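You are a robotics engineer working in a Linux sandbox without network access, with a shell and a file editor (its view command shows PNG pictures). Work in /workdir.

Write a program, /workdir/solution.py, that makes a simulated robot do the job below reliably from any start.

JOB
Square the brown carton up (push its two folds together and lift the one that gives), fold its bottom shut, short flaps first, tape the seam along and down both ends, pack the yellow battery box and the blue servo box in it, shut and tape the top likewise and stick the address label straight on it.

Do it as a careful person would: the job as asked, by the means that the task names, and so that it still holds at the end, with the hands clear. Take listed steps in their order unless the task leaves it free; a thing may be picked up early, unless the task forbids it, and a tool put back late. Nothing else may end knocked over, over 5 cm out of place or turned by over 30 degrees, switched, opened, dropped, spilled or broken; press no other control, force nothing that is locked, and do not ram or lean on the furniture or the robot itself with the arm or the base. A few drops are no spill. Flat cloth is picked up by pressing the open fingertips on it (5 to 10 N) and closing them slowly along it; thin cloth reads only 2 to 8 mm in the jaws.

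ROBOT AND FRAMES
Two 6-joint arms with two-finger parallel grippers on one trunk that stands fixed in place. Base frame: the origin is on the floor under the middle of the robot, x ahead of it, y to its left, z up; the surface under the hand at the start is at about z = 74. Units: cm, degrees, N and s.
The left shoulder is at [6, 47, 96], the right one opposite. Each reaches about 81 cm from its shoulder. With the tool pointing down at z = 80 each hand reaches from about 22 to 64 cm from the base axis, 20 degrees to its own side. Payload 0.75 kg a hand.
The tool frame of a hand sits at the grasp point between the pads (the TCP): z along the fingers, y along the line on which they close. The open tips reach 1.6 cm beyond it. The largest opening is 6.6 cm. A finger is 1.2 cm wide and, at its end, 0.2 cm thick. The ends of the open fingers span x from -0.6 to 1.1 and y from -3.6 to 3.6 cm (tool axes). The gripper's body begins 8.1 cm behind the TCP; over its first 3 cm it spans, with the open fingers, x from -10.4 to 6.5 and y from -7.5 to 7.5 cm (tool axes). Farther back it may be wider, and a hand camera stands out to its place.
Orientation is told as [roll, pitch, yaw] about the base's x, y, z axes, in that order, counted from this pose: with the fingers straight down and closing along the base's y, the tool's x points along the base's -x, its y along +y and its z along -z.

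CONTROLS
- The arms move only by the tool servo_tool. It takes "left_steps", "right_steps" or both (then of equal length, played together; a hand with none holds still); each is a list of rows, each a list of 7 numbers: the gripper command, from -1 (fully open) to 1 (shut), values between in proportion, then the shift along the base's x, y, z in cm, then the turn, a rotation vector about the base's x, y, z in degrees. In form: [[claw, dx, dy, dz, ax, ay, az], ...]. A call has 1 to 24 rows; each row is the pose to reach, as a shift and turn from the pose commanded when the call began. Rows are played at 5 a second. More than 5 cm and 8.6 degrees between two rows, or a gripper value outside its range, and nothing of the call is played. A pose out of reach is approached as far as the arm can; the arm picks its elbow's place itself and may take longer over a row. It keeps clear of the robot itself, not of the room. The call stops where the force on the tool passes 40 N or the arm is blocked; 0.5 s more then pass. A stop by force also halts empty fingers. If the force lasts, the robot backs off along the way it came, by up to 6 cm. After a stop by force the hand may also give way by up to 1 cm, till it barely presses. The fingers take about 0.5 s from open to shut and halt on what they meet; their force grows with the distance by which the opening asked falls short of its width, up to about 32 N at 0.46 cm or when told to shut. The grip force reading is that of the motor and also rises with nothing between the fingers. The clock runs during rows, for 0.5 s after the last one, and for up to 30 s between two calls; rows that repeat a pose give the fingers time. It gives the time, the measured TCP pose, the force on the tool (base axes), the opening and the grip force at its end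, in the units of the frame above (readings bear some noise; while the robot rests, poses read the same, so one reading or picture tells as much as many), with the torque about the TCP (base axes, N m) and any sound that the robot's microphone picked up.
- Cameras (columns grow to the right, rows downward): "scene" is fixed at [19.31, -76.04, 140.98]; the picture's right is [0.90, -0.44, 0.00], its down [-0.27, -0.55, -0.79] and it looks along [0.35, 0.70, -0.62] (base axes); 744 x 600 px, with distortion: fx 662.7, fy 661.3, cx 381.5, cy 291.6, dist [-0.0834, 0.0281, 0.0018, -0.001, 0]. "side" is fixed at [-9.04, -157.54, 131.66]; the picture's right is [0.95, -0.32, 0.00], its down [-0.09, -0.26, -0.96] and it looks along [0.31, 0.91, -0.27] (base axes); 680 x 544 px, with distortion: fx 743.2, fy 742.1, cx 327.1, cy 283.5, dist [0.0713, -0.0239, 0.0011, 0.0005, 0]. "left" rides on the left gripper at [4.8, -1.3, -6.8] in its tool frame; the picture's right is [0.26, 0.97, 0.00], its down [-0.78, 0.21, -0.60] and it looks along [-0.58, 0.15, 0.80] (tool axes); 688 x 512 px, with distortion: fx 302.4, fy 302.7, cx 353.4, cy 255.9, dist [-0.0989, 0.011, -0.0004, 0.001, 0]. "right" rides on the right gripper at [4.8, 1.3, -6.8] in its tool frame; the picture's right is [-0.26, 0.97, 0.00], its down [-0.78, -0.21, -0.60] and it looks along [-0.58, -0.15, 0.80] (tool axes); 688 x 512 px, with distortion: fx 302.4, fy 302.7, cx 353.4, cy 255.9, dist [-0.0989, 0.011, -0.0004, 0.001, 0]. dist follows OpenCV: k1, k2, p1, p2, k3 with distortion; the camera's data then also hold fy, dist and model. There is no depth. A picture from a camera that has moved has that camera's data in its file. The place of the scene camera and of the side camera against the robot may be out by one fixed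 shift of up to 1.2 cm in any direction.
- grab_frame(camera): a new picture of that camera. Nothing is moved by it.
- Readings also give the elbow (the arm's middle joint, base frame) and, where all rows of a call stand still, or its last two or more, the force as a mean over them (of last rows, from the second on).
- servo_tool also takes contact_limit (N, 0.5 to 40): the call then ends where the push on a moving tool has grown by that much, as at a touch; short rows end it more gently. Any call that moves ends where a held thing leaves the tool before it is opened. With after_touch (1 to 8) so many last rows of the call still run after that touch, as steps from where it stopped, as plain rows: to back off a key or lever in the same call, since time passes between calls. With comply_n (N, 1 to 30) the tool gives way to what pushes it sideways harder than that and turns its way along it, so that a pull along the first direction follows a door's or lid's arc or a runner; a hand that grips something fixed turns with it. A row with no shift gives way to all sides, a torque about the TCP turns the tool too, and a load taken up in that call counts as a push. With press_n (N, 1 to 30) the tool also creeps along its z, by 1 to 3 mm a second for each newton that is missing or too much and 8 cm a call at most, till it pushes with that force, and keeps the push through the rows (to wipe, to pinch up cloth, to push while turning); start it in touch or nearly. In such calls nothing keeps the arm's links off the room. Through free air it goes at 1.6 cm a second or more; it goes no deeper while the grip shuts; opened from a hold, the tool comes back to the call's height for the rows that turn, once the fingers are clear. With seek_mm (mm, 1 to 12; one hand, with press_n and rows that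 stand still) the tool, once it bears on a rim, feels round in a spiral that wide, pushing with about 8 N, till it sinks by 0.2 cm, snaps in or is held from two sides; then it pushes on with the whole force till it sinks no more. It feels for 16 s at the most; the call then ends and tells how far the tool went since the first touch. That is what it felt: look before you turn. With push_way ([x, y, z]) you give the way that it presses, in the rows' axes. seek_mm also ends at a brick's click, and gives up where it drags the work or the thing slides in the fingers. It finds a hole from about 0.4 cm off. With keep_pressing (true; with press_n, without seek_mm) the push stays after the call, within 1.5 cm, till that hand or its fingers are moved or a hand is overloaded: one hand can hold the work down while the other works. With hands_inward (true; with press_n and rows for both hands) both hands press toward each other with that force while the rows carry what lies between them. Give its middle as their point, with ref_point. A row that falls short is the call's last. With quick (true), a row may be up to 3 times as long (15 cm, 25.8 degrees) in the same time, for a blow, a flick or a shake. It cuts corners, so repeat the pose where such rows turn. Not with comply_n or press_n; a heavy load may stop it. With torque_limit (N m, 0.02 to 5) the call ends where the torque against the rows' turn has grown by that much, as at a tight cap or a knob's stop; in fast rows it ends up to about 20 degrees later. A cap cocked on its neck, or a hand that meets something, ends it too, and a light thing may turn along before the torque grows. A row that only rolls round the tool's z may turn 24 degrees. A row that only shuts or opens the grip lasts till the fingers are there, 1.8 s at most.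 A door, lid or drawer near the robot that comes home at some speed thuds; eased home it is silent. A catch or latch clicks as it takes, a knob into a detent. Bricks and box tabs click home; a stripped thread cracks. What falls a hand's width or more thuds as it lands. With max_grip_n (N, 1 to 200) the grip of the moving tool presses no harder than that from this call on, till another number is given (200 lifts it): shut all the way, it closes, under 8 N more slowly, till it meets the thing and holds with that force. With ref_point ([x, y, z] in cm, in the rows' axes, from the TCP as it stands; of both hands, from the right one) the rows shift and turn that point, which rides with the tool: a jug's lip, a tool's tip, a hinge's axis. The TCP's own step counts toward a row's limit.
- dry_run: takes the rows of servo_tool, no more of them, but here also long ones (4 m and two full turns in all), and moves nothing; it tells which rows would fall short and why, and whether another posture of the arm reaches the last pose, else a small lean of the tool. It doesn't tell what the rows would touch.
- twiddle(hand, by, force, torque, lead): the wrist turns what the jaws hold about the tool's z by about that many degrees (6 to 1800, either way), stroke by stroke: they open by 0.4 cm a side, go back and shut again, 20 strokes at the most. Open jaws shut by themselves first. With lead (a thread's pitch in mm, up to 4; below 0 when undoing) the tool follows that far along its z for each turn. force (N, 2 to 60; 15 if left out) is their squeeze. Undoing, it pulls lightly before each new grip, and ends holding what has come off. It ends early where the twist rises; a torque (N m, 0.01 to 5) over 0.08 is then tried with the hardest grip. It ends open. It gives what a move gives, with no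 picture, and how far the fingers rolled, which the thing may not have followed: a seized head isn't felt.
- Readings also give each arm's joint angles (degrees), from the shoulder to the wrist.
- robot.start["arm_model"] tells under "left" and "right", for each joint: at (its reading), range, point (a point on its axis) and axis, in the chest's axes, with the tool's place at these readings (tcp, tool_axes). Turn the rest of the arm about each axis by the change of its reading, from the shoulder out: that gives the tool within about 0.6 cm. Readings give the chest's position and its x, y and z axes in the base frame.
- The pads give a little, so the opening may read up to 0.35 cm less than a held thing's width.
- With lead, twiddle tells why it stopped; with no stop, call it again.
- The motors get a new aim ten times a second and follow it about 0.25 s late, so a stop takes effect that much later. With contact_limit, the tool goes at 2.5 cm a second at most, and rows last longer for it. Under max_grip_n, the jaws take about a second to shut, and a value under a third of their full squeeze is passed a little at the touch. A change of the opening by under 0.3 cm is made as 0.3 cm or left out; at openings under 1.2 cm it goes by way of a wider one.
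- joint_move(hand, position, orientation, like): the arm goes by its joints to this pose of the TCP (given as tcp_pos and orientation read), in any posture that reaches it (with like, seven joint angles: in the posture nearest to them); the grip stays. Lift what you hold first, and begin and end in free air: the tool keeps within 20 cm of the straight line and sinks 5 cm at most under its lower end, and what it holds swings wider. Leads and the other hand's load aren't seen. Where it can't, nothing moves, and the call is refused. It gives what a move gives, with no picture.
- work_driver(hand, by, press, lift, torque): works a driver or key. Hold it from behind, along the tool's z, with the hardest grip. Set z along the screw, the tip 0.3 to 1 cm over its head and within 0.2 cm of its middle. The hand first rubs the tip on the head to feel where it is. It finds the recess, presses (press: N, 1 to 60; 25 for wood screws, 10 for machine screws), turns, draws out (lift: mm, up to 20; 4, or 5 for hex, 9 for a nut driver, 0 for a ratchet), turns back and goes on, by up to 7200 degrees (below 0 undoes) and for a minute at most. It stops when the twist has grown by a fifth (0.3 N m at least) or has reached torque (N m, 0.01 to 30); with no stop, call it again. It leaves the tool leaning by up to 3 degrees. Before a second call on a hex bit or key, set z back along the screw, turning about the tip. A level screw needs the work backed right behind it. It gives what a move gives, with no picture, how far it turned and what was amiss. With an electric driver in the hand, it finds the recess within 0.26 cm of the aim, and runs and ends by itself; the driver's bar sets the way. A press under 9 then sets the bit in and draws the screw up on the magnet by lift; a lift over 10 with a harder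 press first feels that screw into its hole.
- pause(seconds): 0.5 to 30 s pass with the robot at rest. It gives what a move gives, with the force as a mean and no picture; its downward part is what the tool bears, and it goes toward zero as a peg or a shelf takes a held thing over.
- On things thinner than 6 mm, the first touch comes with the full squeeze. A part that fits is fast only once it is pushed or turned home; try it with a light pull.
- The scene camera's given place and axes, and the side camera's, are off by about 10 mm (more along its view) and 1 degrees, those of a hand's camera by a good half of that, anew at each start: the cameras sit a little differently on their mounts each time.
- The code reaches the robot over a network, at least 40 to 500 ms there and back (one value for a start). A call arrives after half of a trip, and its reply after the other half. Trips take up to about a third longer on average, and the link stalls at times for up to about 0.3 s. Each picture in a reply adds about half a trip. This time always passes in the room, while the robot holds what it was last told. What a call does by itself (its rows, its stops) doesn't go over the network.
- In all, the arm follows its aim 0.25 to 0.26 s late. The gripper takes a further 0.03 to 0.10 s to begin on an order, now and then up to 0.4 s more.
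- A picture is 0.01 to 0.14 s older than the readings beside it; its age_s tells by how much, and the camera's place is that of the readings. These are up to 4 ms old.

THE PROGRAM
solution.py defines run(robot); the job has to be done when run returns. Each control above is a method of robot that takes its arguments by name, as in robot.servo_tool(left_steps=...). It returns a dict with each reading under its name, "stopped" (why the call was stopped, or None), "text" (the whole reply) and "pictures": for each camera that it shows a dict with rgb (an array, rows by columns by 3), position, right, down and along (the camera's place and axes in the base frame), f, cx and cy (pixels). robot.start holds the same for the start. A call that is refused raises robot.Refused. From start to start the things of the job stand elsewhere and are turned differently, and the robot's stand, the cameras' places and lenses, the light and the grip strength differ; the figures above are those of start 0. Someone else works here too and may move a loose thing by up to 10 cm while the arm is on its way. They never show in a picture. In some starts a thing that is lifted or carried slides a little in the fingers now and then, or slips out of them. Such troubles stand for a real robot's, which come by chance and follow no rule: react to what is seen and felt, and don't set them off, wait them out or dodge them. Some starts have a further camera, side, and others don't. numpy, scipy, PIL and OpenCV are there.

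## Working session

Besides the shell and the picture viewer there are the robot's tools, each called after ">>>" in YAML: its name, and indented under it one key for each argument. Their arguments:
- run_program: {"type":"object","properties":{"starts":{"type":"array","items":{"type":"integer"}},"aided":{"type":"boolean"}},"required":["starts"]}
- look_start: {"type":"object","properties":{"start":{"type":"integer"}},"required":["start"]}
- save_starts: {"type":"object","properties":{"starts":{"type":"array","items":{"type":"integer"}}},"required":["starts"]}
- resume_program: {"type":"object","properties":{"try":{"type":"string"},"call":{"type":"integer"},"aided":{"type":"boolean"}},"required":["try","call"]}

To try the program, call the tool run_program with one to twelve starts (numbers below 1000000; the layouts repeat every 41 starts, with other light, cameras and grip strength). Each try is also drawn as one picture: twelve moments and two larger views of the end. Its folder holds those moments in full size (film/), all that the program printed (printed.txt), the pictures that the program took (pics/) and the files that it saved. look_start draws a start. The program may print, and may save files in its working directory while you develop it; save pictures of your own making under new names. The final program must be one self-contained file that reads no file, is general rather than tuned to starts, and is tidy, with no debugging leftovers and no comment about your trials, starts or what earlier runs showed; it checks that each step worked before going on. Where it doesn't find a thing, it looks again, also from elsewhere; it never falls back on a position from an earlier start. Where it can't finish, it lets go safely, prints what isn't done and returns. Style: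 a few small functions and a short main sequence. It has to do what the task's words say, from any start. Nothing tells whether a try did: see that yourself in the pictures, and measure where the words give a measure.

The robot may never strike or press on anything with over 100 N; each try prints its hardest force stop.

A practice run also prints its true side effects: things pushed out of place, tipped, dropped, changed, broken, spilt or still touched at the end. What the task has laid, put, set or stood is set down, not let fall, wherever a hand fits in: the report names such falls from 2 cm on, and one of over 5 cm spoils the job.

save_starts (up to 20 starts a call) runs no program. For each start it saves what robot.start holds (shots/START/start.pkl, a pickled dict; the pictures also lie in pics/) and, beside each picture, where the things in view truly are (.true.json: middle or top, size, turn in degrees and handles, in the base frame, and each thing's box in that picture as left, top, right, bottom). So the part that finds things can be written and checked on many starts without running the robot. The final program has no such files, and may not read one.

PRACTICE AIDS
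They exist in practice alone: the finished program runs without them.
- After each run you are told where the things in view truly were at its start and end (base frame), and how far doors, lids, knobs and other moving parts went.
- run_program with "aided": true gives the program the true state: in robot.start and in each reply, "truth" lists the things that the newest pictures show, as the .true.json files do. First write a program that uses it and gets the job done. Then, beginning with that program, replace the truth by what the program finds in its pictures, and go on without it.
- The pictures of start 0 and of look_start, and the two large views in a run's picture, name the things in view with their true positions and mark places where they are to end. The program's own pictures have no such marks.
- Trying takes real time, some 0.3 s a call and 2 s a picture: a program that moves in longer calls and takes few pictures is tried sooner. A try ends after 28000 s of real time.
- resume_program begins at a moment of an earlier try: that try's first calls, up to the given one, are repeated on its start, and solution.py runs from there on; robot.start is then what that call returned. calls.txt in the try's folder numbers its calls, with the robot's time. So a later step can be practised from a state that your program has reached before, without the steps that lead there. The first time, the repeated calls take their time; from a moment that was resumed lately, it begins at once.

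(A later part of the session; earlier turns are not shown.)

>>> run_program:
  starts: [208,209,212,216,220,222,223,224,225,231,232,233]
  aided: true

```text
start 208: the program ran to its end; ended at 2280 s after 1034 calls; force stops 0; side effects: none; picture: runs/124_start208/film.png
truly, at the start (base frame, cm): brown carton middle [42.7, -8.4, 74.2], turned -84.0 degrees; yellow battery box middle [39.6, 16.1, 75.7], turned 85.0 degrees; brown carton inside top [38.7, -8.9, 81.3], turned -84.0 degrees; blue servo box middle [29.7, 15.0, 75.4], turned 36.0 degrees; address label middle [56.8, 14.2, 81.5], turned -89.0 degrees; brown carton left bottom flap middle [34.6, -6.3, 74.8], turned to 0.0 degrees (shut 90.0, open 0.0); brown carton left wall middle [42.3, -5.5, 74.8], turned to 2.0 degrees (shut 90.0, open 0.0); brown carton front bottom flap middle [34.6, -9.4, 74.2], turned to 0.0 degrees (shut 90.0, open 0.0); brown carton left top flap middle [50.0, -4.6, 74.8], turned to 0.0 degrees (shut 90.0, open 0.0); label feeder middle [59.4, 14.3, 77.7], turned -89.0 degrees; brown carton back bottom flap middle [36.2, -23.3, 75.1], turned to 0.0 degrees (shut 90.0, open 0.0); brown carton front top flap middle [50.8, -7.5, 74.2], turned to 0.0 degrees (shut 90.0, open 0.0); brown carton right bottom flap middle [36.9, -26.2, 74.4], turned to -0.0 degrees (shut 90.0, open 0.0); brown carton back wall middle [44.2, -22.3, 75.1], turned to 178.0 degrees (shut 90.0, open 0.0); brown carton right wall middle [44.6, -25.4, 74.4], turned to 2.0 degrees (shut 90.0, open 0.0); brown carton back top flap middle [52.3, -21.4, 75.1], turned to 0.0 degrees (shut 90.0, open 0.0)
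truly, at the end (base frame, cm): brown carton middle [33.7, -19.0, 78.7], turned 160.0 degrees; address label middle [35.5, -12.0, 83.5], turned -111.0 degrees; red tape gun middle [41.9, -42.3, 76.9], turned -4.0 degrees
truly, parts that move: brown carton left bottom flap turns from 90 (shut) to 0 (open) degrees: 0 at the start, 0 to 171.5 on the way, 91.7 at the end; brown carton left wall turns from 90 (shut) to 0 (open) degrees: 2 at the start, 2 to 135 on the way, 87.2 at the end; brown carton front bottom flap turns from 90 (shut) to 0 (open) degrees: 0 at the start, 0 to 90.9 on the way, 90 at the end; brown carton left top flap turns from 90 (shut) to 0 (open) degrees: 0 at the start, -0.4 to 170.7 on the way, 97.6 at the end; brown carton back bottom flap turns from 90 (shut) to 0 (open) degrees: 0 at the start, -46.4 to 90.5 on the way, 90 at the end; brown carton front top flap turns from 90 (shut) to 0 (open) degrees: 0 at the start, -2.3 to 90.6 on the way, 90.4 at the end; brown carton right bottom flap turns from 90 (shut) to 0 (open) degrees: -0 at the start, -1.2 to 169.7 on the way, 93.9 at the end; brown carton back wall turns from 90 (shut) to 0 (open) degrees: 178 at the start, 45 to 178 on the way, 92.8 at the end

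start 209: the program ran to its end; ended at 2357 s after 1092 calls; force stops 0; side effects: none; picture: runs/124_start209/film.png
truly, at the start (base frame, cm): brown carton middle [43.7, -8.9, 74.2], turned -113.0 degrees; yellow battery box middle [39.3, 13.7, 75.7], turned -6.0 degrees; brown carton inside top [40.1, -7.3, 81.3], turned -113.0 degrees; blue servo box middle [28.8, 7.0, 75.4], turned -92.0 degrees; address label middle [53.8, 13.1, 81.5], turned -98.0 degrees; brown carton back bottom flap middle [30.7, -18.5, 75.1], turned to 0.0 degrees (shut 90.0, open 0.0); brown carton front bottom flap middle [36.2, -5.6, 74.2], turned to 0.0 degrees (shut 90.0, open 0.0); brown carton back wall middle [38.1, -21.7, 75.1], turned to 178.0 degrees (shut 90.0, open 0.0); brown carton left bottom flap middle [37.8, -3.0, 74.8], turned to 0.0 degrees (shut 90.0, open 0.0); brown carton right bottom flap middle [29.8, -21.4, 74.4], turned to -0.0 degrees (shut 90.0, open 0.0); brown carton left wall middle [44.9, -6.1, 74.8], turned to 2.0 degrees (shut 90.0, open 0.0); brown carton right wall middle [36.9, -24.5, 74.4], turned to 2.0 degrees (shut 90.0, open 0.0); brown carton back top flap middle [45.6, -24.9, 75.1], turned to 0.0 degrees (shut 90.0, open 0.0); brown carton front top flap middle [51.2, -12.1, 74.2], turned to 0.0 degrees (shut 90.0, open 0.0); brown carton left top flap middle [52.0, -9.2, 74.8], turned to 0.0 degrees (shut 90.0, open 0.0); brown carton right top flap middle [44.0, -27.5, 74.4], turned to -0.0 degrees (shut 90.0, open 0.0)
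truly, at the end (base frame, cm): brown carton middle [33.5, -19.3, 78.7], turned 159.0 degrees; address label middle [35.1, -12.3, 83.5], turned -111.0 degrees; red tape gun middle [40.6, -42.5, 76.9], turned 8.0 degrees
truly, parts that move: brown carton back bottom flap turns from 90 (shut) to 0 (open) degrees: 0 at the start, -52.5 to 90.6 on the way, 90 at the end; brown carton front bottom flap turns from 90 (shut) to 0 (open) degrees: 0 at the start, -1.8 to 90.7 on the way, 90 at the end; brown carton back wall turns from 90 (shut) to 0 (open) degrees: 178 at the start, 45 to 178 on the way, 92.8 at the end; brown carton left bottom flap turns from 90 (shut) to 0 (open) degrees: 0 at the start, -0.4 to 171 on the way, 92.1 at the end; brown carton right bottom flap turns from 90 (shut) to 0 (open) degrees: -0 at the start, -0.9 to 170.7 on the way, 94.6 at the end; brown carton left wall turns from 90 (shut) to 0 (open) degrees: 2 at the start, 2 to 135 on the way, 87.2 at the end; brown carton right wall turns from 90 (shut) to 0 (open) degrees: 2 at the start, 2 to 135 on the way, 87.2 at the end; brown carton back top flap turns from 90 (shut) to 0 (open) degrees: 0 at the start, -2.7 to 90.4 on the way, 90.4 at the end

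start 212: the program ran to its end; ended at 2232 s after 1032 calls; force stops 0; side effects: none; picture: runs/124_start212/film.png
truly, at the start (base frame, cm): brown carton middle [37.3, -9.8, 74.2], turned -95.0 degrees; yellow battery box middle [46.1, 11.9, 75.7], turned -40.0 degrees; brown carton inside top [33.3, -9.5, 81.3], turned -95.0 degrees; blue servo box middle [33.7, 9.5, 75.4], turned 92.0 degrees; address label middle [57.6, 6.7, 81.5], turned -86.0 degrees; brown carton left bottom flap middle [29.8, -6.2, 74.8], turned to 0.0 degrees (shut 90.0, open 0.0); brown carton left wall middle [37.5, -6.8, 74.8], turned to 2.0 degrees (shut 90.0, open 0.0); brown carton front bottom flap middle [29.2, -9.2, 74.2], turned to 0.0 degrees (shut 90.0, open 0.0); brown carton back bottom flap middle [28.0, -23.1, 75.1], turned to 0.0 degrees (shut 90.0, open 0.0); brown carton left top flap middle [45.3, -7.5, 74.8], turned to 0.0 degrees (shut 90.0, open 0.0); brown carton back wall middle [36.1, -23.8, 75.1], turned to 178.0 degrees (shut 90.0, open 0.0); brown carton right bottom flap middle [28.2, -26.1, 74.4], turned to -0.0 degrees (shut 90.0, open 0.0); label feeder middle [60.2, 6.9, 77.7], turned -86.0 degrees; brown carton front top flap middle [45.4, -10.5, 74.2], turned to 0.0 degrees (shut 90.0, open 0.0); brown carton right wall middle [35.9, -26.8, 74.4], turned to 2.0 degrees (shut 90.0, open 0.0); brown carton back top flap middle [44.2, -24.4, 75.1], turned to 0.0 degrees (shut 90.0, open 0.0)
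truly, at the end (base frame, cm): brown carton middle [34.1, -18.4, 78.7], turned 159.0 degrees; address label middle [36.1, -11.4, 83.5], turned -111.0 degrees; red tape gun middle [45.0, -46.4, 76.9], turned 10.0 degrees
truly, parts that move: brown carton left bottom flap turns from 90 (shut) to 0 (open) degrees: 0 at the start, 0 to 172 on the way, 96.4 at the end; brown carton left wall turns from 90 (shut) to 0 (open) degrees: 2 at the start, 2 to 135 on the way, 87.3 at the end; brown carton front bottom flap turns from 90 (shut) to 0 (open) degrees: 0 at the start, -1.1 to 90.8 on the way, 90 at the end; brown carton back bottom flap turns from 90 (shut) to 0 (open) degrees: 0 at the start, -51.7 to 90.6 on the way, 90 at the end; brown carton left top flap turns from 90 (shut) to 0 (open) degrees: 0 at the start, -0.4 to 169.2 on the way, 100.6 at the end; brown carton back wall turns from 90 (shut) to 0 (open) degrees: 178 at the start, 45 to 178 on the way, 92.7 at the end; brown carton right bottom flap turns from 90 (shut) to 0 (open) degrees: -0 at the start, -0.9 to 170.1 on the way, 94.2 at the end; brown carton front top flap turns from 90 (shut) to 0 (open) degrees: 0 at the start, -1.6 to 90.7 on the way, 90.6 at the end

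start 216: the program ran to its end; ended at 2647 s after 1361 calls; force stops 0; side effects: none; picture: runs/124_start216/film.png
truly, at the start (base frame, cm): brown carton middle [37.4, -12.0, 74.2], turned -93.0 degrees; yellow battery box middle [48.5, 8.2, 75.7], turned -40.0 degrees; brown carton inside top [33.4, -11.8, 81.3], turned -93.0 degrees; blue servo box middle [35.8, 4.8, 75.4], turned 81.0 degrees; address label middle [63.4, 8.4, 81.5], turned -90.0 degrees; brown carton back wall middle [36.6, -26.0, 75.1], turned to 178.0 degrees (shut 90.0, open 0.0); brown carton back bottom flap middle [28.5, -25.6, 75.1], turned to 0.0 degrees (shut 90.0, open 0.0); brown carton right wall middle [36.5, -29.0, 74.4], turned to 2.0 degrees (shut 90.0, open 0.0); brown carton back top flap middle [44.8, -26.5, 75.1], turned to 0.0 degrees (shut 90.0, open 0.0); brown carton right bottom flap middle [28.8, -28.6, 74.4], turned to -0.0 degrees (shut 90.0, open 0.0); brown carton left wall middle [37.6, -9.0, 74.8], turned to 2.0 degrees (shut 90.0, open 0.0); brown carton right top flap middle [44.2, -29.4, 74.4], turned to -0.0 degrees (shut 90.0, open 0.0); brown carton front bottom flap middle [29.3, -11.6, 74.2], turned to 0.0 degrees (shut 90.0, open 0.0); brown carton left bottom flap middle [29.8, -8.6, 74.8], turned to 0.0 degrees (shut 90.0, open 0.0); brown carton front top flap middle [45.5, -12.5, 74.2], turned to 0.0 degrees (shut 90.0, open 0.0); brown carton left top flap middle [45.3, -9.5, 74.8], turned to 0.0 degrees (shut 90.0, open 0.0)
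truly, at the end (base frame, cm): brown carton middle [33.5, -19.2, 78.7], turned 160.0 degrees; address label middle [35.4, -12.1, 83.5], turned -110.0 degrees; red tape gun middle [45.4, -44.6, 76.9], turned 9.0 degrees
truly, parts that move: brown carton back wall turns from 90 (shut) to 0 (open) degrees: 178 at the start, 45 to 178 on the way, 92 at the end; brown carton back bottom flap turns from 90 (shut) to 0 (open) degrees: 0 at the start, -48.3 to 90.7 on the way, 90 at the end; brown carton right wall turns from 90 (shut) to 0 (open) degrees: 2 at the start, 2 to 135 on the way, 88 at the end; brown carton back top flap turns from 90 (shut) to 0 (open) degrees: 0 at the start, 0 to 90.5 on the way, 90.4 at the end; brown carton right bottom flap turns from 90 (shut) to 0 (open) degrees: -0 at the start, -1.3 to 170.2 on the way, 94.1 at the end; brown carton left wall turns from 90 (shut) to 0 (open) degrees: 2 at the start, 2 to 135 on the way, 88 at the end; brown carton right top flap turns from 90 (shut) to 0 (open) degrees: -0 at the start, -0 to 161.7 on the way, 90.8 at the end; brown carton front bottom flap turns from 90 (shut) to 0 (open) degrees: 0 at the start, -1.2 to 91.1 on the way, 90.1 at the end

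start 220: the program ran to its end; ended at 2644 s after 1113 calls; force stops 0; side effects: none; picture: runs/124_start220/film.png
truly, at the start (base frame, cm): brown carton middle [43.8, -10.5, 74.2], turned -68.0 degrees; yellow battery box middle [51.5, 8.2, 75.7], turned 152.0 degrees; brown carton inside top [40.2, -12.0, 81.3], turned -68.0 degrees; blue servo box middle [38.2, 13.7, 75.4], turned 113.0 degrees; address label middle [64.0, 12.9, 81.5], turned -91.0 degrees; brown carton left bottom flap middle [35.5, -10.7, 74.8], turned to 0.0 degrees (shut 90.0, open 0.0); brown carton front bottom flap middle [36.3, -13.6, 74.2], turned to 0.0 degrees (shut 90.0, open 0.0); brown carton left wall middle [42.7, -7.7, 74.8], turned to 2.0 degrees (shut 90.0, open 0.0); brown carton back bottom flap middle [41.6, -26.5, 75.1], turned to 0.0 degrees (shut 90.0, open 0.0); brown carton right bottom flap middle [43.1, -29.2, 74.4], turned to -0.0 degrees (shut 90.0, open 0.0); brown carton left top flap middle [49.8, -4.8, 74.8], turned to 0.0 degrees (shut 90.0, open 0.0); brown carton back wall middle [49.1, -23.4, 75.1], turned to 178.0 degrees (shut 90.0, open 0.0); label feeder middle [66.6, 12.9, 77.7], turned -91.0 degrees; brown carton right wall middle [50.3, -26.2, 74.4], turned to 2.0 degrees (shut 90.0, open 0.0); brown carton front top flap middle [51.3, -7.4, 74.2], turned to 0.0 degrees (shut 90.0, open 0.0); brown carton back top flap middle [56.7, -20.3, 75.1], turned to 0.0 degrees (shut 90.0, open 0.0)
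truly, at the end (base frame, cm): brown carton middle [33.9, -19.4, 78.7], turned 159.0 degrees; brown carton inside top [36.5, -12.7, 74.8], turned 159.0 degrees; address label middle [36.1, -12.4, 83.5], turned -112.0 degrees; red tape gun middle [54.2, -39.3, 76.9], turned 0.0 degrees
truly, parts that move: brown carton left bottom flap turns from 90 (shut) to 0 (open) degrees: 0 at the start, 0 to 172 on the way, 94.3 at the end; brown carton front bottom flap turns from 90 (shut) to 0 (open) degrees: 0 at the start, -0.4 to 90.9 on the way, 90 at the end; brown carton left wall turns from 90 (shut) to 0 (open) degrees: 2 at the start, 2 to 135 on the way, 88 at the end; brown carton back bottom flap turns from 90 (shut) to 0 (open) degrees: 0 at the start, -52.3 to 90.6 on the way, 90 at the end; brown carton right bottom flap turns from 90 (shut) to 0 (open) degrees: -0 at the start, -0.7 to 170.5 on the way, 92.4 at the end; brown carton left top flap turns from 90 (shut) to 0 (open) degrees: 0 at the start, -0.5 to 169.3 on the way, 95 at the end; brown carton back wall turns from 90 (shut) to 0 (open) degrees: 178 at the start, 45 to 178 on the way, 92 at the end; brown carton right wall turns from 90 (shut) to 0 (open) degrees: 2 at the start, 2 to 135 on the way, 88 at the end

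start 222: the program ran to its end; ended at 2428 s after 1063 calls; force stops 0; side effects: none; picture: runs/124_start222/film.png
truly, at the start (base frame, cm): brown carton middle [39.9, -15.4, 74.2], turned -91.0 degrees; yellow battery box middle [44.8, 9.6, 75.7], turned 43.0 degrees; brown carton inside top [36.0, -15.3, 81.3], turned -91.0 degrees; blue servo box middle [33.6, 6.8, 75.4], turned 56.0 degrees; address label middle [56.8, 4.1, 81.5], turned -107.0 degrees; brown carton back wall middle [39.7, -29.4, 75.1], turned to 178.0 degrees (shut 90.0, open 0.0); brown carton back top flap middle [47.8, -29.5, 75.1], turned to 0.0 degrees (shut 90.0, open 0.0); brown carton back bottom flap middle [31.6, -29.3, 75.1], turned to 0.0 degrees (shut 90.0, open 0.0); red tape gun middle [44.8, -46.2, 76.9], turned 0.0 degrees; brown carton front top flap middle [48.1, -15.5, 74.2], turned to 0.0 degrees (shut 90.0, open 0.0); brown carton left bottom flap middle [32.2, -12.3, 74.8], turned to 0.0 degrees (shut 90.0, open 0.0); brown carton left wall middle [40.0, -12.4, 74.8], turned to 2.0 degrees (shut 90.0, open 0.0); brown carton left top flap middle [47.7, -12.5, 74.8], turned to 0.0 degrees (shut 90.0, open 0.0); brown carton front bottom flap middle [31.8, -15.3, 74.2], turned to 0.0 degrees (shut 90.0, open 0.0); label feeder middle [59.3, 3.4, 77.7], turned -107.0 degrees; carton leaflet middle [75.6, -32.4, 87.3], turned -95.0 degrees
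truly, at the end (base frame, cm): brown carton middle [34.7, -19.6, 78.7], turned 161.0 degrees; address label middle [36.1, -12.4, 83.5], turned -109.0 degrees; red tape gun middle [44.8, -46.4, 76.9], turned -2.0 degrees
truly, parts that move: brown carton back wall turns from 90 (shut) to 0 (open) degrees: 178 at the start, 45 to 178 on the way, 92.8 at the end; brown carton back top flap turns from 90 (shut) to 0 (open) degrees: 0 at the start, -0.4 to 90.6 on the way, 90.6 at the end; brown carton back bottom flap turns from 90 (shut) to 0 (open) degrees: 0 at the start, -48.6 to 90.7 on the way, 90 at the end; brown carton front top flap turns from 90 (shut) to 0 (open) degrees: 0 at the start, -1.5 to 90.9 on the way, 90.6 at the end; brown carton left bottom flap turns from 90 (shut) to 0 (open) degrees: 0 at the start, 0 to 170.4 on the way, 95.7 at the end; brown carton left wall turns from 90 (shut) to 0 (open) degrees: 2 at the start, 2 to 135 on the way, 87.2 at the end; brown carton left top flap turns from 90 (shut) to 0 (open) degrees: 0 at the start, -0.5 to 172 on the way, 99 at the end; brown carton front bottom flap turns from 90 (shut) to 0 (open) degrees: 0 at the start, -1.2 to 90.8 on the way, 90 at the end

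start 223: the program ran to its end; ended at 2319 s after 1154 calls; force stops 0; side effects: none; picture: runs/124_start223/film.png
truly, at the start (base frame, cm): brown carton middle [41.2, -4.6, 74.2], turned -74.0 degrees; yellow battery box middle [37.0, 15.6, 75.7], turned 173.0 degrees; brown carton inside top [37.4, -5.7, 81.3], turned -74.0 degrees; blue servo box middle [37.2, 22.3, 75.4], turned -176.0 degrees; address label middle [55.8, 16.5, 81.5], turned -100.0 degrees; label feeder middle [58.3, 16.0, 77.7], turned -100.0 degrees; brown carton left bottom flap middle [32.9, -3.8, 74.8], turned to 0.0 degrees (shut 90.0, open 0.0); brown carton front bottom flap middle [33.4, -6.8, 74.2], turned to 0.0 degrees (shut 90.0, open 0.0); brown carton left top flap middle [47.8, 0.4, 74.8], turned to 0.0 degrees (shut 90.0, open 0.0); brown carton left wall middle [40.4, -1.7, 74.8], turned to 2.0 degrees (shut 90.0, open 0.0); brown carton back bottom flap middle [37.1, -20.3, 75.1], turned to 0.0 degrees (shut 90.0, open 0.0); brown carton front top flap middle [49.0, -2.4, 74.2], turned to 0.0 degrees (shut 90.0, open 0.0); brown carton right bottom flap middle [38.3, -23.1, 74.4], turned to -0.0 degrees (shut 90.0, open 0.0); brown carton back wall middle [45.0, -18.1, 75.1], turned to 178.0 degrees (shut 90.0, open 0.0); brown carton back top flap middle [52.8, -15.9, 75.1], turned to 0.0 degrees (shut 90.0, open 0.0); brown carton right top flap middle [53.2, -18.9, 74.4], turned to -0.0 degrees (shut 90.0, open 0.0)
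truly, at the end (base frame, cm): brown carton middle [34.7, -19.1, 78.7], turned 161.0 degrees; address label middle [36.7, -11.9, 83.5], turned -109.0 degrees; red tape gun middle [43.5, -35.6, 76.9], turned 2.0 degrees
truly, parts that move: brown carton left bottom flap turns from 90 (shut) to 0 (open) degrees: 0 at the start, 0 to 172 on the way, 93.8 at the end; brown carton front bottom flap turns from 90 (shut) to 0 (open) degrees: 0 at the start, -1.5 to 90.8 on the way, 90 at the end; brown carton left top flap turns from 90 (shut) to 0 (open) degrees: 0 at the start, -0.7 to 168.7 on the way, 94.1 at the end; brown carton left wall turns from 90 (shut) to 0 (open) degrees: 2 at the start, 2 to 135 on the way, 87.3 at the end; brown carton back bottom flap turns from 90 (shut) to 0 (open) degrees: 0 at the start, -53 to 90.8 on the way, 90 at the end; brown carton front top flap turns from 90 (shut) to 0 (open) degrees: 0 at the start, -2.9 to 90.5 on the way, 90.4 at the end; brown carton right bottom flap turns from 90 (shut) to 0 (open) degrees: -0 at the start, -1.8 to 170.6 on the way, 98 at the end; brown carton back wall turns from 90 (shut) to 0 (open) degrees: 178 at the start, 45 to 178 on the way, 92.7 at the end

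start 224: the program ran to its end; ended at 2415 s after 1052 calls; force stops 0; side effects: none; picture: runs/124_start224/film.png
truly, at the start (base frame, cm): brown carton middle [45.7, -12.4, 74.2], turned -102.0 degrees; yellow battery box middle [47.9, 6.7, 75.7], turned 114.0 degrees; brown carton inside top [41.9, -11.5, 81.3], turned -102.0 degrees; blue servo box middle [37.4, 6.1, 75.4], turned 94.0 degrees; address label middle [62.8, 9.1, 81.5], turned -89.0 degrees; brown carton back bottom flap middle [34.8, -24.3, 75.1], turned to 0.0 degrees (shut 90.0, open 0.0); brown carton right bottom flap middle [34.6, -27.4, 74.4], turned to -0.0 degrees (shut 90.0, open 0.0); brown carton back wall middle [42.8, -26.1, 75.1], turned to 178.0 degrees (shut 90.0, open 0.0); brown carton front bottom flap middle [37.8, -10.7, 74.2], turned to 0.0 degrees (shut 90.0, open 0.0); brown carton left bottom flap middle [38.8, -7.8, 74.8], turned to 0.0 degrees (shut 90.0, open 0.0); brown carton back top flap middle [50.8, -27.8, 75.1], turned to 0.0 degrees (shut 90.0, open 0.0); brown carton left wall middle [46.4, -9.4, 74.8], turned to 2.0 degrees (shut 90.0, open 0.0); brown carton front top flap middle [53.7, -14.1, 74.2], turned to 0.0 degrees (shut 90.0, open 0.0); brown carton left top flap middle [53.9, -11.1, 74.8], turned to 0.0 degrees (shut 90.0, open 0.0); red tape gun middle [45.2, -44.3, 76.9], turned 0.0 degrees; label feeder middle [65.4, 9.2, 77.7], turned -89.0 degrees
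truly, at the end (base frame, cm): brown carton middle [33.8, -19.0, 78.7], turned 159.0 degrees; address label middle [35.8, -12.0, 83.5], turned -111.0 degrees; red tape gun middle [45.1, -44.6, 76.9], turned -1.0 degrees
truly, parts that move: brown carton back bottom flap turns from 90 (shut) to 0 (open) degrees: 0 at the start, -49.9 to 90.5 on the way, 90 at the end; brown carton right bottom flap turns from 90 (shut) to 0 (open) degrees: -0 at the start, -1 to 169 on the way, 91.4 at the end; brown carton back wall turns from 90 (shut) to 0 (open) degrees: 178 at the start, 45 to 178 on the way, 92.6 at the end; brown carton front bottom flap turns from 90 (shut) to 0 (open) degrees: 0 at the start, -2.5 to 90.8 on the way, 90 at the end; brown carton left bottom flap turns from 90 (shut) to 0 (open) degrees: 0 at the start, 0 to 170.6 on the way, 95.3 at the end; brown carton back top flap turns from 90 (shut) to 0 (open) degrees: 0 at the start, -1.8 to 90.6 on the way, 90.6 at the end; brown carton left wall turns from 90 (shut) to 0 (open) degrees: 2 at the start, 2 to 135 on the way, 87.4 at the end; brown carton front top flap turns from 90 (shut) to 0 (open) degrees: 0 at the start, -2.5 to 90.8 on the way, 90.5 at the end

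start 225: the program did not end by itself; ended at 494 s after 189 calls; force stops 0; side effects: parcel left is still touched; picture: runs/124_start225/film.png
truly, at the start (base frame, cm): brown carton middle [40.9, -11.2, 74.2], turned -86.0 degrees; yellow battery box middle [40.9, 8.7, 75.7], turned -80.0 degrees; brown carton inside top [37.0, -11.5, 81.3], turned -86.0 degrees; blue servo box middle [31.4, 8.2, 75.4], turned 102.0 degrees; address label middle [53.9, 8.8, 81.5], turned -87.0 degrees; brown carton back bottom flap middle [33.8, -25.7, 75.1], turned to 0.0 degrees (shut 90.0, open 0.0); brown carton left bottom flap middle [33.0, -8.8, 74.8], turned to 0.0 degrees (shut 90.0, open 0.0); brown carton back wall middle [42.0, -25.2, 75.1], turned to 178.0 degrees (shut 90.0, open 0.0); label feeder middle [56.5, 9.0, 77.7], turned -87.0 degrees; brown carton left wall middle [40.7, -8.2, 74.8], turned to 2.0 degrees (shut 90.0, open 0.0); brown carton right bottom flap middle [34.4, -28.7, 74.4], turned to -0.0 degrees (shut 90.0, open 0.0); brown carton right wall middle [42.2, -28.2, 74.4], turned to 2.0 degrees (shut 90.0, open 0.0); brown carton front bottom flap middle [32.8, -11.8, 74.2], turned to 0.0 degrees (shut 90.0, open 0.0); brown carton back top flap middle [50.1, -24.6, 75.1], turned to 0.0 degrees (shut 90.0, open 0.0); brown carton left top flap middle [48.5, -7.6, 74.8], turned to 0.0 degrees (shut 90.0, open 0.0); brown carton right top flap middle [49.9, -27.6, 74.4], turned to -0.0 degrees (shut 90.0, open 0.0)
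truly, at the end (base frame, cm): brown carton middle [39.6, -8.1, 74.2], turned -61.0 degrees; yellow battery box middle [48.3, -42.6, 75.7], turned -159.0 degrees; brown carton inside top [36.2, -10.0, 81.3], turned -61.0 degrees; blue servo box middle [35.3, -42.9, 75.4], turned 85.0 degrees; address label middle [53.9, 8.8, 81.5], turned -87.0 degrees; brown carton left wall middle [38.1, -5.4, 74.8], turned to 2.0 degrees (shut 90.0, open 0.0); brown carton front bottom flap middle [32.5, -12.1, 74.2], turned to 0.0 degrees (shut 90.0, open 0.0); brown carton left bottom flap middle [31.4, -9.2, 74.8], turned to 0.0 degrees (shut 90.0, open 0.0); brown carton front top flap middle [46.7, -4.1, 74.2], turned to 0.0 degrees (shut 90.0, open 0.0); brown carton back bottom flap middle [39.4, -24.2, 75.1], turned to 0.0 degrees (shut 90.0, open 0.0); brown carton left top flap middle [44.9, -1.6, 74.8], turned to 0.0 degrees (shut 90.0, open 0.0); brown carton right bottom flap middle [41.2, -26.7, 74.4], turned to -0.0 degrees (shut 90.0, open 0.0); brown carton back wall middle [46.5, -20.3, 75.1], turned to 178.0 degrees (shut 90.0, open 0.0); brown carton right wall middle [48.0, -22.9, 74.4], turned to 2.0 degrees (shut 90.0, open 0.0); brown carton back top flap middle [53.6, -16.3, 75.1], turned to 0.0 degrees (shut 90.0, open 0.0); brown carton right top flap middle [54.7, -19.1, 74.4], turned to -0.0 degrees (shut 90.0, open 0.0)
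truly, parts that move: brown carton back bottom flap turns from 90 (shut) to 0 (open) degrees: 0 at the start, 0 to 0 on the way, 0 at the end; brown carton left bottom flap turns from 90 (shut) to 0 (open) degrees: 0 at the start, 0 to 0 on the way, 0 at the end; brown carton back wall turns from 90 (shut) to 0 (open) degrees: 178 at the start, 178 to 178 on the way, 178 at the end; brown carton left wall turns from 90 (shut) to 0 (open) degrees: 2 at the start, 2 to 2 on the way, 2 at the end; brown carton right bottom flap turns from 90 (shut) to 0 (open) degrees: -0 at the start, -0 to -0 on the way, -0 at the end; brown carton right wall turns from 90 (shut) to 0 (open) degrees: 2 at the start, 2 to 2 on the way, 2 at the end; brown carton front bottom flap turns from 90 (shut) to 0 (open) degrees: 0 at the start, 0 to 0 on the way, 0 at the end; brown carton back top flap turns from 90 (shut) to 0 (open) degrees: 0 at the start, 0 to 0 on the way, 0 at the end

start 231: the program ran to its end; ended at 824 s after 318 calls; force stops 0; side effects: parcel pack on the floor; picture: runs/124_start231/film.png
truly, at the start (base frame, cm): brown carton middle [48.0, -3.5, 74.2], turned -90.0 degrees; yellow battery box middle [38.7, 19.8, 75.7], turned -167.0 degrees; brown carton inside top [44.0, -3.5, 81.3], turned -90.0 degrees; blue servo box middle [39.2, 11.7, 75.4], turned -23.0 degrees; address label middle [63.0, 18.0, 81.5], turned -90.0 degrees; brown carton back bottom flap middle [39.9, -17.5, 75.1], turned to 0.0 degrees (shut 90.0, open 0.0); brown carton front bottom flap middle [39.9, -3.5, 74.2], turned to 0.0 degrees (shut 90.0, open 0.0); brown carton right bottom flap middle [40.3, -20.5, 74.4], turned to -0.0 degrees (shut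 90.0, open 0.0); brown carton left bottom flap middle [40.3, -0.5, 74.8], turned to 0.0 degrees (shut 90.0, open 0.0); brown carton back wall middle [48.0, -17.5, 75.1], turned to 178.0 degrees (shut 90.0, open 0.0); brown carton right wall middle [48.0, -20.5, 74.4], turned to 2.0 degrees (shut 90.0, open 0.0); brown carton left wall middle [48.0, -0.5, 74.8], turned to 2.0 degrees (shut 90.0, open 0.0); brown carton back top flap middle [56.1, -17.5, 75.1], turned to 0.0 degrees (shut 90.0, open 0.0); brown carton right top flap middle [55.7, -20.5, 74.4], turned to -0.0 degrees (shut 90.0, open 0.0); brown carton front top flap middle [56.1, -3.5, 74.2], turned to 0.0 degrees (shut 90.0, open 0.0); brown carton left top flap middle [55.7, -0.5, 74.8], turned to 0.0 degrees (shut 90.0, open 0.0)
truly, at the end (base frame, cm): brown carton middle [48.0, -3.5, 74.2], turned -90.0 degrees; yellow battery box middle [30.3, 0.9, 1.7], turned 128.0 degrees; brown carton inside top [44.0, -3.5, 81.3], turned -90.0 degrees; blue servo box middle [33.8, -43.5, 75.4], turned -95.0 degrees; address label middle [63.0, 18.0, 81.5], turned -90.0 degrees; red tape gun middle [43.2, -58.6, 76.9], turned 0.0 degrees
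truly, parts that move: brown carton back bottom flap turns from 90 (shut) to 0 (open) degrees: 0 at the start, 0 to 0 on the way, 0 at the end; brown carton front bottom flap turns from 90 (shut) to 0 (open) degrees: 0 at the start, 0 to 0 on the way, 0 at the end; brown carton right bottom flap turns from 90 (shut) to 0 (open) degrees: -0 at the start, -0 to -0 on the way, -0 at the end; brown carton left bottom flap turns from 90 (shut) to 0 (open) degrees: 0 at the start, 0 to 0 on the way, 0 at the end; brown carton back wall turns from 90 (shut) to 0 (open) degrees: 178 at the start, 178 to 178 on the way, 178 at the end; brown carton right wall turns from 90 (shut) to 0 (open) degrees: 2 at the start, 2 to 2 on the way, 2 at the end; brown carton left wall turns from 90 (shut) to 0 (open) degrees: 2 at the start, 2 to 2 on the way, 2 at the end; brown carton back top flap turns from 90 (shut) to 0 (open) degrees: 0 at the start, 0 to 0 on the way, 0 at the end

start 232: the program ran to its end; ended at 2340 s after 1028 calls; force stops 0; side effects: none; picture: runs/124_start232/film.png
truly, at the start (base frame, cm): brown carton middle [43.0, -13.5, 74.2], turned -90.0 degrees; yellow battery box middle [44.4, 4.4, 75.7], turned -138.0 degrees; brown carton inside top [39.0, -13.5, 81.3], turned -90.0 degrees; blue servo box middle [31.7, 4.0, 75.4], turned 152.0 degrees; address label middle [58.0, 8.0, 81.5], turned -90.0 degrees; brown carton back bottom flap middle [34.9, -27.5, 75.1], turned to 0.0 degrees (shut 90.0, open 0.0); brown carton back wall middle [43.0, -27.5, 75.1], turned to 178.0 degrees (shut 90.0, open 0.0); brown carton right bottom flap middle [35.3, -30.5, 74.4], turned to -0.0 degrees (shut 90.0, open 0.0); brown carton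 front bottom flap middle [34.9, -13.5, 74.2], turned to 0.0 degrees (shut 90.0, open 0.0); brown carton left bottom flap middle [35.3, -10.5, 74.8], turned to 0.0 degrees (shut 90.0, open 0.0); brown carton right wall middle [43.0, -30.5, 74.4], turned to 2.0 degrees (shut 90.0, open 0.0); brown carton left wall middle [43.0, -10.5, 74.8], turned to 2.0 degrees (shut 90.0, open 0.0); brown carton back top flap middle [51.1, -27.5, 75.1], turned to 0.0 degrees (shut 90.0, open 0.0); brown carton right top flap middle [50.7, -30.5, 74.4], turned to -0.0 degrees (shut 90.0, open 0.0); brown carton front top flap middle [51.1, -13.5, 74.2], turned to 0.0 degrees (shut 90.0, open 0.0); brown carton left top flap middle [50.7, -10.5, 74.8], turned to 0.0 degrees (shut 90.0, open 0.0)
truly, at the end (base frame, cm): brown carton middle [34.5, -19.0, 78.7], turned 162.0 degrees; address label middle [35.9, -11.8, 83.5], turned -109.0 degrees; red tape gun middle [47.1, -49.2, 76.9], turned 2.0 degrees
truly, parts that move: brown carton back bottom flap turns from 90 (shut) to 0 (open) degrees: 0 at the start, -53.5 to 90.6 on the way, 90 at the end; brown carton back wall turns from 90 (shut) to 0 (open) degrees: 178 at the start, 45 to 178 on the way, 92.7 at the end; brown carton right bottom flap turns from 90 (shut) to 0 (open) degrees: -0 at the start, -1.1 to 169 on the way, 95.2 at the end; brown carton front bottom flap turns from 90 (shut) to 0 (open) degrees: 0 at the start, -1.5 to 90.9 on the way, 90 at the end; brown carton left bottom flap turns from 90 (shut) to 0 (open) degrees: 0 at the start, 0 to 172 on the way, 93.6 at the end; brown carton right wall turns from 90 (shut) to 0 (open) degrees: 2 at the start, 2 to 135 on the way, 87.3 at the end; brown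 carton left wall turns from 90 (shut) to 0 (open) degrees: 2 at the start, 2 to 135 on the way, 87.3 at the end; brown carton back top flap turns from 90 (shut) to 0 (open) degrees: 0 at the start, -0.9 to 90.5 on the way, 90.4 at the end

start 233: the program ran to its end; ended at 2338 s after 1183 calls; force stops 0; side effects: none; picture: runs/124_start233/film.png
truly, at the start (base frame, cm): brown carton middle [41.3, -11.7, 74.2], turned -74.0 degrees; yellow battery box middle [43.0, 7.2, 75.7], turned -132.0 degrees; brown carton inside top [37.5, -12.8, 81.3], turned -74.0 degrees; blue servo box middle [31.6, 6.3, 75.4], turned 2.0 degrees; address label middle [59.8, 8.1, 81.5], turned -81.0 degrees; brown carton front bottom flap middle [33.5, -14.0, 74.2], turned to 0.0 degrees (shut 90.0, open 0.0); brown carton back bottom flap middle [37.5, -27.4, 75.1], turned to 0.0 degrees (shut 90.0, open 0.0); brown carton left bottom flap middle [33.0, -11.0, 74.8], turned to 0.0 degrees (shut 90.0, open 0.0); brown carton back wall middle [45.3, -25.2, 75.1], turned to 178.0 degrees (shut 90.0, open 0.0); brown carton left wall middle [40.5, -8.8, 74.8], turned to 2.0 degrees (shut 90.0, open 0.0); brown carton right bottom flap middle [38.7, -30.2, 74.4], turned to -0.0 degrees (shut 90.0, open 0.0); brown carton right wall middle [46.1, -28.1, 74.4], turned to 2.0 degrees (shut 90.0, open 0.0); brown carton front top flap middle [49.1, -9.4, 74.2], turned to 0.0 degrees (shut 90.0, open 0.0); brown carton left top flap middle [47.9, -6.7, 74.8], turned to 0.0 degrees (shut 90.0, open 0.0); brown carton back top flap middle [53.1, -22.9, 75.1], turned to 0.0 degrees (shut 90.0, open 0.0); brown carton right top flap middle [53.6, -25.9, 74.4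], turned to -0.0 degrees (shut 90.0, open 0.0)
truly, at the end (base frame, cm): brown carton middle [35.1, -19.1, 78.7], turned 160.0 degrees; address label middle [36.8, -11.9, 83.5], turned -110.0 degrees; red tape gun middle [46.0, -45.7, 76.9], turned -5.0 degrees
truly, parts that move: brown carton front bottom flap turns from 90 (shut) to 0 (open) degrees: 0 at the start, 0 to 90.7 on the way, 90 at the end; brown carton back bottom flap turns from 90 (shut) to 0 (open) degrees: 0 at the start, -49.5 to 90.4 on the way, 90 at the end; brown carton left bottom flap turns from 90 (shut) to 0 (open) degrees: 0 at the start, 0 to 170.8 on the way, 96.8 at the end; brown carton back wall turns from 90 (shut) to 0 (open) degrees: 178 at the start, 45 to 178 on the way, 92.7 at the end; brown carton left wall turns from 90 (shut) to 0 (open) degrees: 2 at the start, 2 to 135 on the way, 87.3 at the end; brown carton right bottom flap turns from 90 (shut) to 0 (open) degrees: -0 at the start, -2 to 169.2 on the way, 90.2 at the end; brown carton right wall turns from 90 (shut) to 0 (open) degrees: 2 at the start, 2 to 135 on the way, 87.3 at the end; brown carton front top flap turns from 90 (shut) to 0 (open) degrees: 0 at the start, -1.5 to 90.6 on the way, 90.4 at the end
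```

```bash
cd /workdir; python3 s.py 124 | cut -c1-250; echo; cat runs/124_start225/printed.txt | tail; tail -5 runs/124_start225/log.txt | cut -c1-200; tail -3 runs/124_start225/calls.txt | cut -c1-200; echo; cat runs/124_start231/log.txt | cut -c1-200 | head -70
```

```text
### 124_start208 END
  s2 MOVED? blue [30.52 15.04 35.78] [30.14  8.92 37.4 ]
   drags 1 prises 1 pushes 1 creases 4 snaps 3 standing 0.80 seat 0.96 confirm 0.88 hang 1.06 tape 4.5/6.5 8.0/8.0 stuck [-0.4   0.07] -0.7 1.75
### 124_start209 END
  s2 a move was cut short (stopped in row 5 (right hand): the held thing left the tool; the commanded pose is now t <- park_box pick_box check [101]
  s2 a move was cut short (stopped in row 4 (left hand): the held thing left the tool; the commanded pose is now th <- park_box put_box check [153]
  s2 MOVED? yellow [40.2  13.66 -5.88] [ 38.04  13.15 168.42]
   drags 1 prises 1 pushes 1 creases 4 snaps 2 standing 0.74 seat 0.95 confirm 0.64 hang 0.86 tape 4.2/6.7 8.0/8.0 stuck [-0.83 -0.06] -0.9 1.71
### 124_start212 END
   drags 1 prises 1 pushes 1 creases 4 snaps 3 standing 0.71 seat 1.02 confirm 0.89 hang 1.04 tape 4.2/4.7 4.5/8.0 stuck [-0.35  0.17] -0.3 1.82
### 124_start216 END
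  s2 a move was cut short (stopped in row 6 (left hand): the held thing left the tool; the commanded pose is now th <- park_box pick_box check [127]
  s3 the carton does not open <- square_up [588]
   drags 1 prises 1 pushes 7 creases 4 snaps 2 standing 0.79 seat 0.99 confirm 0.60 hang 0.92 tape 6.7/6.5 8.0/8.0 stuck [-0.48  0.46] 0.1 1.43
### 124_start220 END
   drags 1 prises 1 pushes 2 creases 4 snaps 3 standing 0.80 seat 1.00 confirm 0.92 hang 0.90 tape 4.5/6.0 8.0/8.0 stuck [-0.34  0.22] -0.7 1.47
### 124_start222 END
   drags 1 prises 1 pushes 2 creases 4 snaps 2 standing 0.81 seat 0.93 confirm 0.90 hang 0.89 tape 4.5/6.5 8.0/8.0 stuck [-0.61  0.26] -0.8 1.69
### 124_start223 END
   drags 2 prises 2 pushes 1 creases 4 snaps 2 standing 0.77 seat 0.94 confirm 0.79 hang 1.00 tape 6.5/4.7 4.7/8.0 stuck [-0.22  0.37] -0.3 1.78
### 124_start224 END
   drags 1 prises 1 pushes 1 creases 4 snaps 3 standing 0.80 seat 1.00 confirm 0.99 hang 0.95 tape 6.2/6.5 8.0/8.0 stuck [-0.29  0.15] -0.9 1.8
### 124_start225    hop [ 44.89   8.48 142.36  19.7  -13.
  s2 MOVED? blue [ 31.37   7.89 101.95] [ 36.19   3.88 102.12]
   drags 1 prises 0 pushes 0 creases 0 snaps 0     tape
### 124_start231 GAVE UP
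  s2 ![152]  heard: thud
  s2 the yellow thing is not to be seen <- park_box pick_box locate [203]
  s2 the yellow thing is not to be seen <- park_box pick_box locate [257]
  s2 the yellow thing is not to be seen <- park_box pick_box locate [311]
   drags 0 prises 0 pushes 0 creases 0 snaps 0     tape
### 124_start232 END
   drags 1 prises 1 pushes 1 creases 4 snaps 3 standing 0.80 seat 0.95 confirm 0.93 hang 0.96 tape 6.5/6.5 8.0/8.0 stuck [-0.63  0.19] -1.3 1.78
### 124_start233 END
  s6 a move was cut short (stopped in row 5 (right hand): the held thing left the tool; the commanded pose is now t <- shut_and_tape lay_gun check [541]
  s6 MOVED? gun [ 45.   -57.39   2.01] [ 45.51 -63.02  12.69]
  s9 a move was cut short (stopped in row 5 (right hand): the held thing left the tool; the commanded pose is now t <- pack_box pick_box check [805]
   drags 1 prises 1 pushes 1 creases 4 snaps 4 standing 0.78 seat 1.00 confirm 0.84 hang 0.98 tape 6.7/6.5 8.0/8.0 stuck [-0.56  0.39] -0.5 1.55

[170] dragged R(7.5 4.0 1.2) lag(-0.4 -0.7 -1.0) F(10 -7 15) lw=2 C(39.5 -8.2 74.2) -61 t0
CKPT s2 call 172 time 451.2
   fits [ 39.26  -7.96 -61.32   3.22   2.64] 0.85 [ 39.25  -7.97 -61.3    3.13   2.39] 0.85
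[180] seen R(7.3 -9.5 18.8) lag(-0.0 -0.0 -0.2) F(-1 9 0) lw=2 C(39.2 -8.0 74.2) -61 t0
   hop [ 44.89   8.48 142.36  19.7  -13.58  60.85] [ 44.7   8.4 142.1  19.1 -13.1  61.4] time_s: 474.2 left_tcp_pos: [27.48, 42.53, 106.14] left_orientation: [1.0, -0.9,
187 491.9 s servo_tool
188 493.1 s servo_tool
189 494.1 s servo_tool

== 0 finding the things (t=0)
CAL 4448 944 [ 774  757  358  749  738  579 1017  394  564  700  528  701  485  552] 0.05 [0.02 1.24] 
 [[-0.97  0.36 -0.11 -0.65  0.87 -0.32 -0.5  -0.27  0.38  0.24  0.15 -0.04]
 [ 0.67  0.26 -0.44  1.7  -2.99 -2.74 -0.32 -0.25  0.01  0.09 -0.59 -0.21]]
   carton [ 48.52  -2.57 -88.9 ] [ 48.3   -2.62 -88.9 ] 0.8930885993839033
   fits [ 53.72 -37.88   3.71] 0.99 [0.99 0.02 0.99 0.73]
   fits [ 63.08  19.17 -89.17] 1.08 [1.08 1.08 1.08 1.08 1.08 1.08 1.08 1.08 1.08 1.08]
   fits [38.78 20.44 14.27] 1.30 [1.3  0.7  1.29 1.3 ]
   fits [ 39.42  12.4  158.57] 1.29 [1.29 1.29]
gauge [ 0.45 -0.12  1.23] ['carton', 'gun', 'label', 'yellow', 'blue'] [ 0.22  0.03 -0.05 -0.21 -0.03  0.06 -0.06  0.06 -0.04  0.02]
CKPT s0 call 65 time 203.4
== 1 moving the tape gun aside (t=203)
   fits [ 53.74 -38.13   2.7 ] 1.02 [1.02 1.02]
   seen gun [ 53.74 -38.13   2.7 ] err [ 0.07 -0.04] -0.5 z 76.9
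   fits [ 53.72 -38.05   3.05] 1.03 [1.03 1.03]
   fits [ 44.98 -57.76   0.29] 1.05 [1.05 1.05]
   seen gun [ 44.98 -57.76   0.29] err [0.08 0.02] -0.9 z 76.9
CKPT s1 call 84 time 246.9
== 2 moving the boxes aside (t=247)
   fits [ 39.41  12.41 158.28] 1.64 [1.64 1.64]
   seen blue [ 39.41  12.41 158.28] err [ 0.03 -0.01] 0.1 z 75.4
   grasp [(np.float64(5.1), 'left', (0, 0.0), 0), (np.float64(5.8), 'left', (0, 0.0), 0)]
   fits [ 39.43  12.41 338.18] 1.47 [1.47 1.47]
   landed left 0.26 aim -0.16 F 2.5 5.9
   fits [32.09 -0.31 59.92] 1.64 [1.64 1.64]
   seen blue [32.09 -0.31 59.92] err [0.02 0.13] -0.3 z 75.4
   grasp [(np.float64(0.0), 'right', (0, 0.0), 0), (np.float64(1.0), 'right', (0, 1.05), 0)]
   fits [32.05 -0.28 60.16] 1.10 [1.1 1.1]
   landed right -0.12 aim -0.16 F -5.0 7.1
   fits [38.74 20.52 14.22] 1.73 [1.73 1.73 1.73 1.73]
   seen yellow [38.74 20.52 14.22] err [0.02 0.01] -0.0 z 75.7
   grasp [(np.float64(5.3), 'left', (0, 0.0), 0), (np.float64(5.6), 'left', (0, 0.0), 0)]
   fits [38.75 20.5  14.19] 1.51 [1.51 1.51]
   landed left 0.04 aim -0.16 F 1.3 0.5
    ![152]  heard: thud
   fits []
   fits []
   fits []
   fits []
   fits []
   fits []
   fits []
   fits []
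   fits []
the yellow thing is not to be seen
FAILED at ['1043 park_boxes', '1031 park_box', '980 pick_box', '850 locate']
[203]  lw=2 C(48.5 -2.6 74.2) -89 t0
   fits []
   fits []
   fits []
   fits []
   fits []
   fits []
   fits []
   fits []
   fits []
the yellow thing is not to be seen
FAILED at ['1043 park_boxes', '1031 park_box', '980 pick_box', '850 locate']
[257]  lw=2 C(48.5 -2.6 74.2) -89 t0
   fits []
   fits []
   fits []
   fits []
   fits []
   fits []
   fits []
   fits []
   fits []
the yellow thing is not to be seen
FAILED at ['1043 park_boxes', '1031 park_box', '980 pick_box', '850 locate']
```

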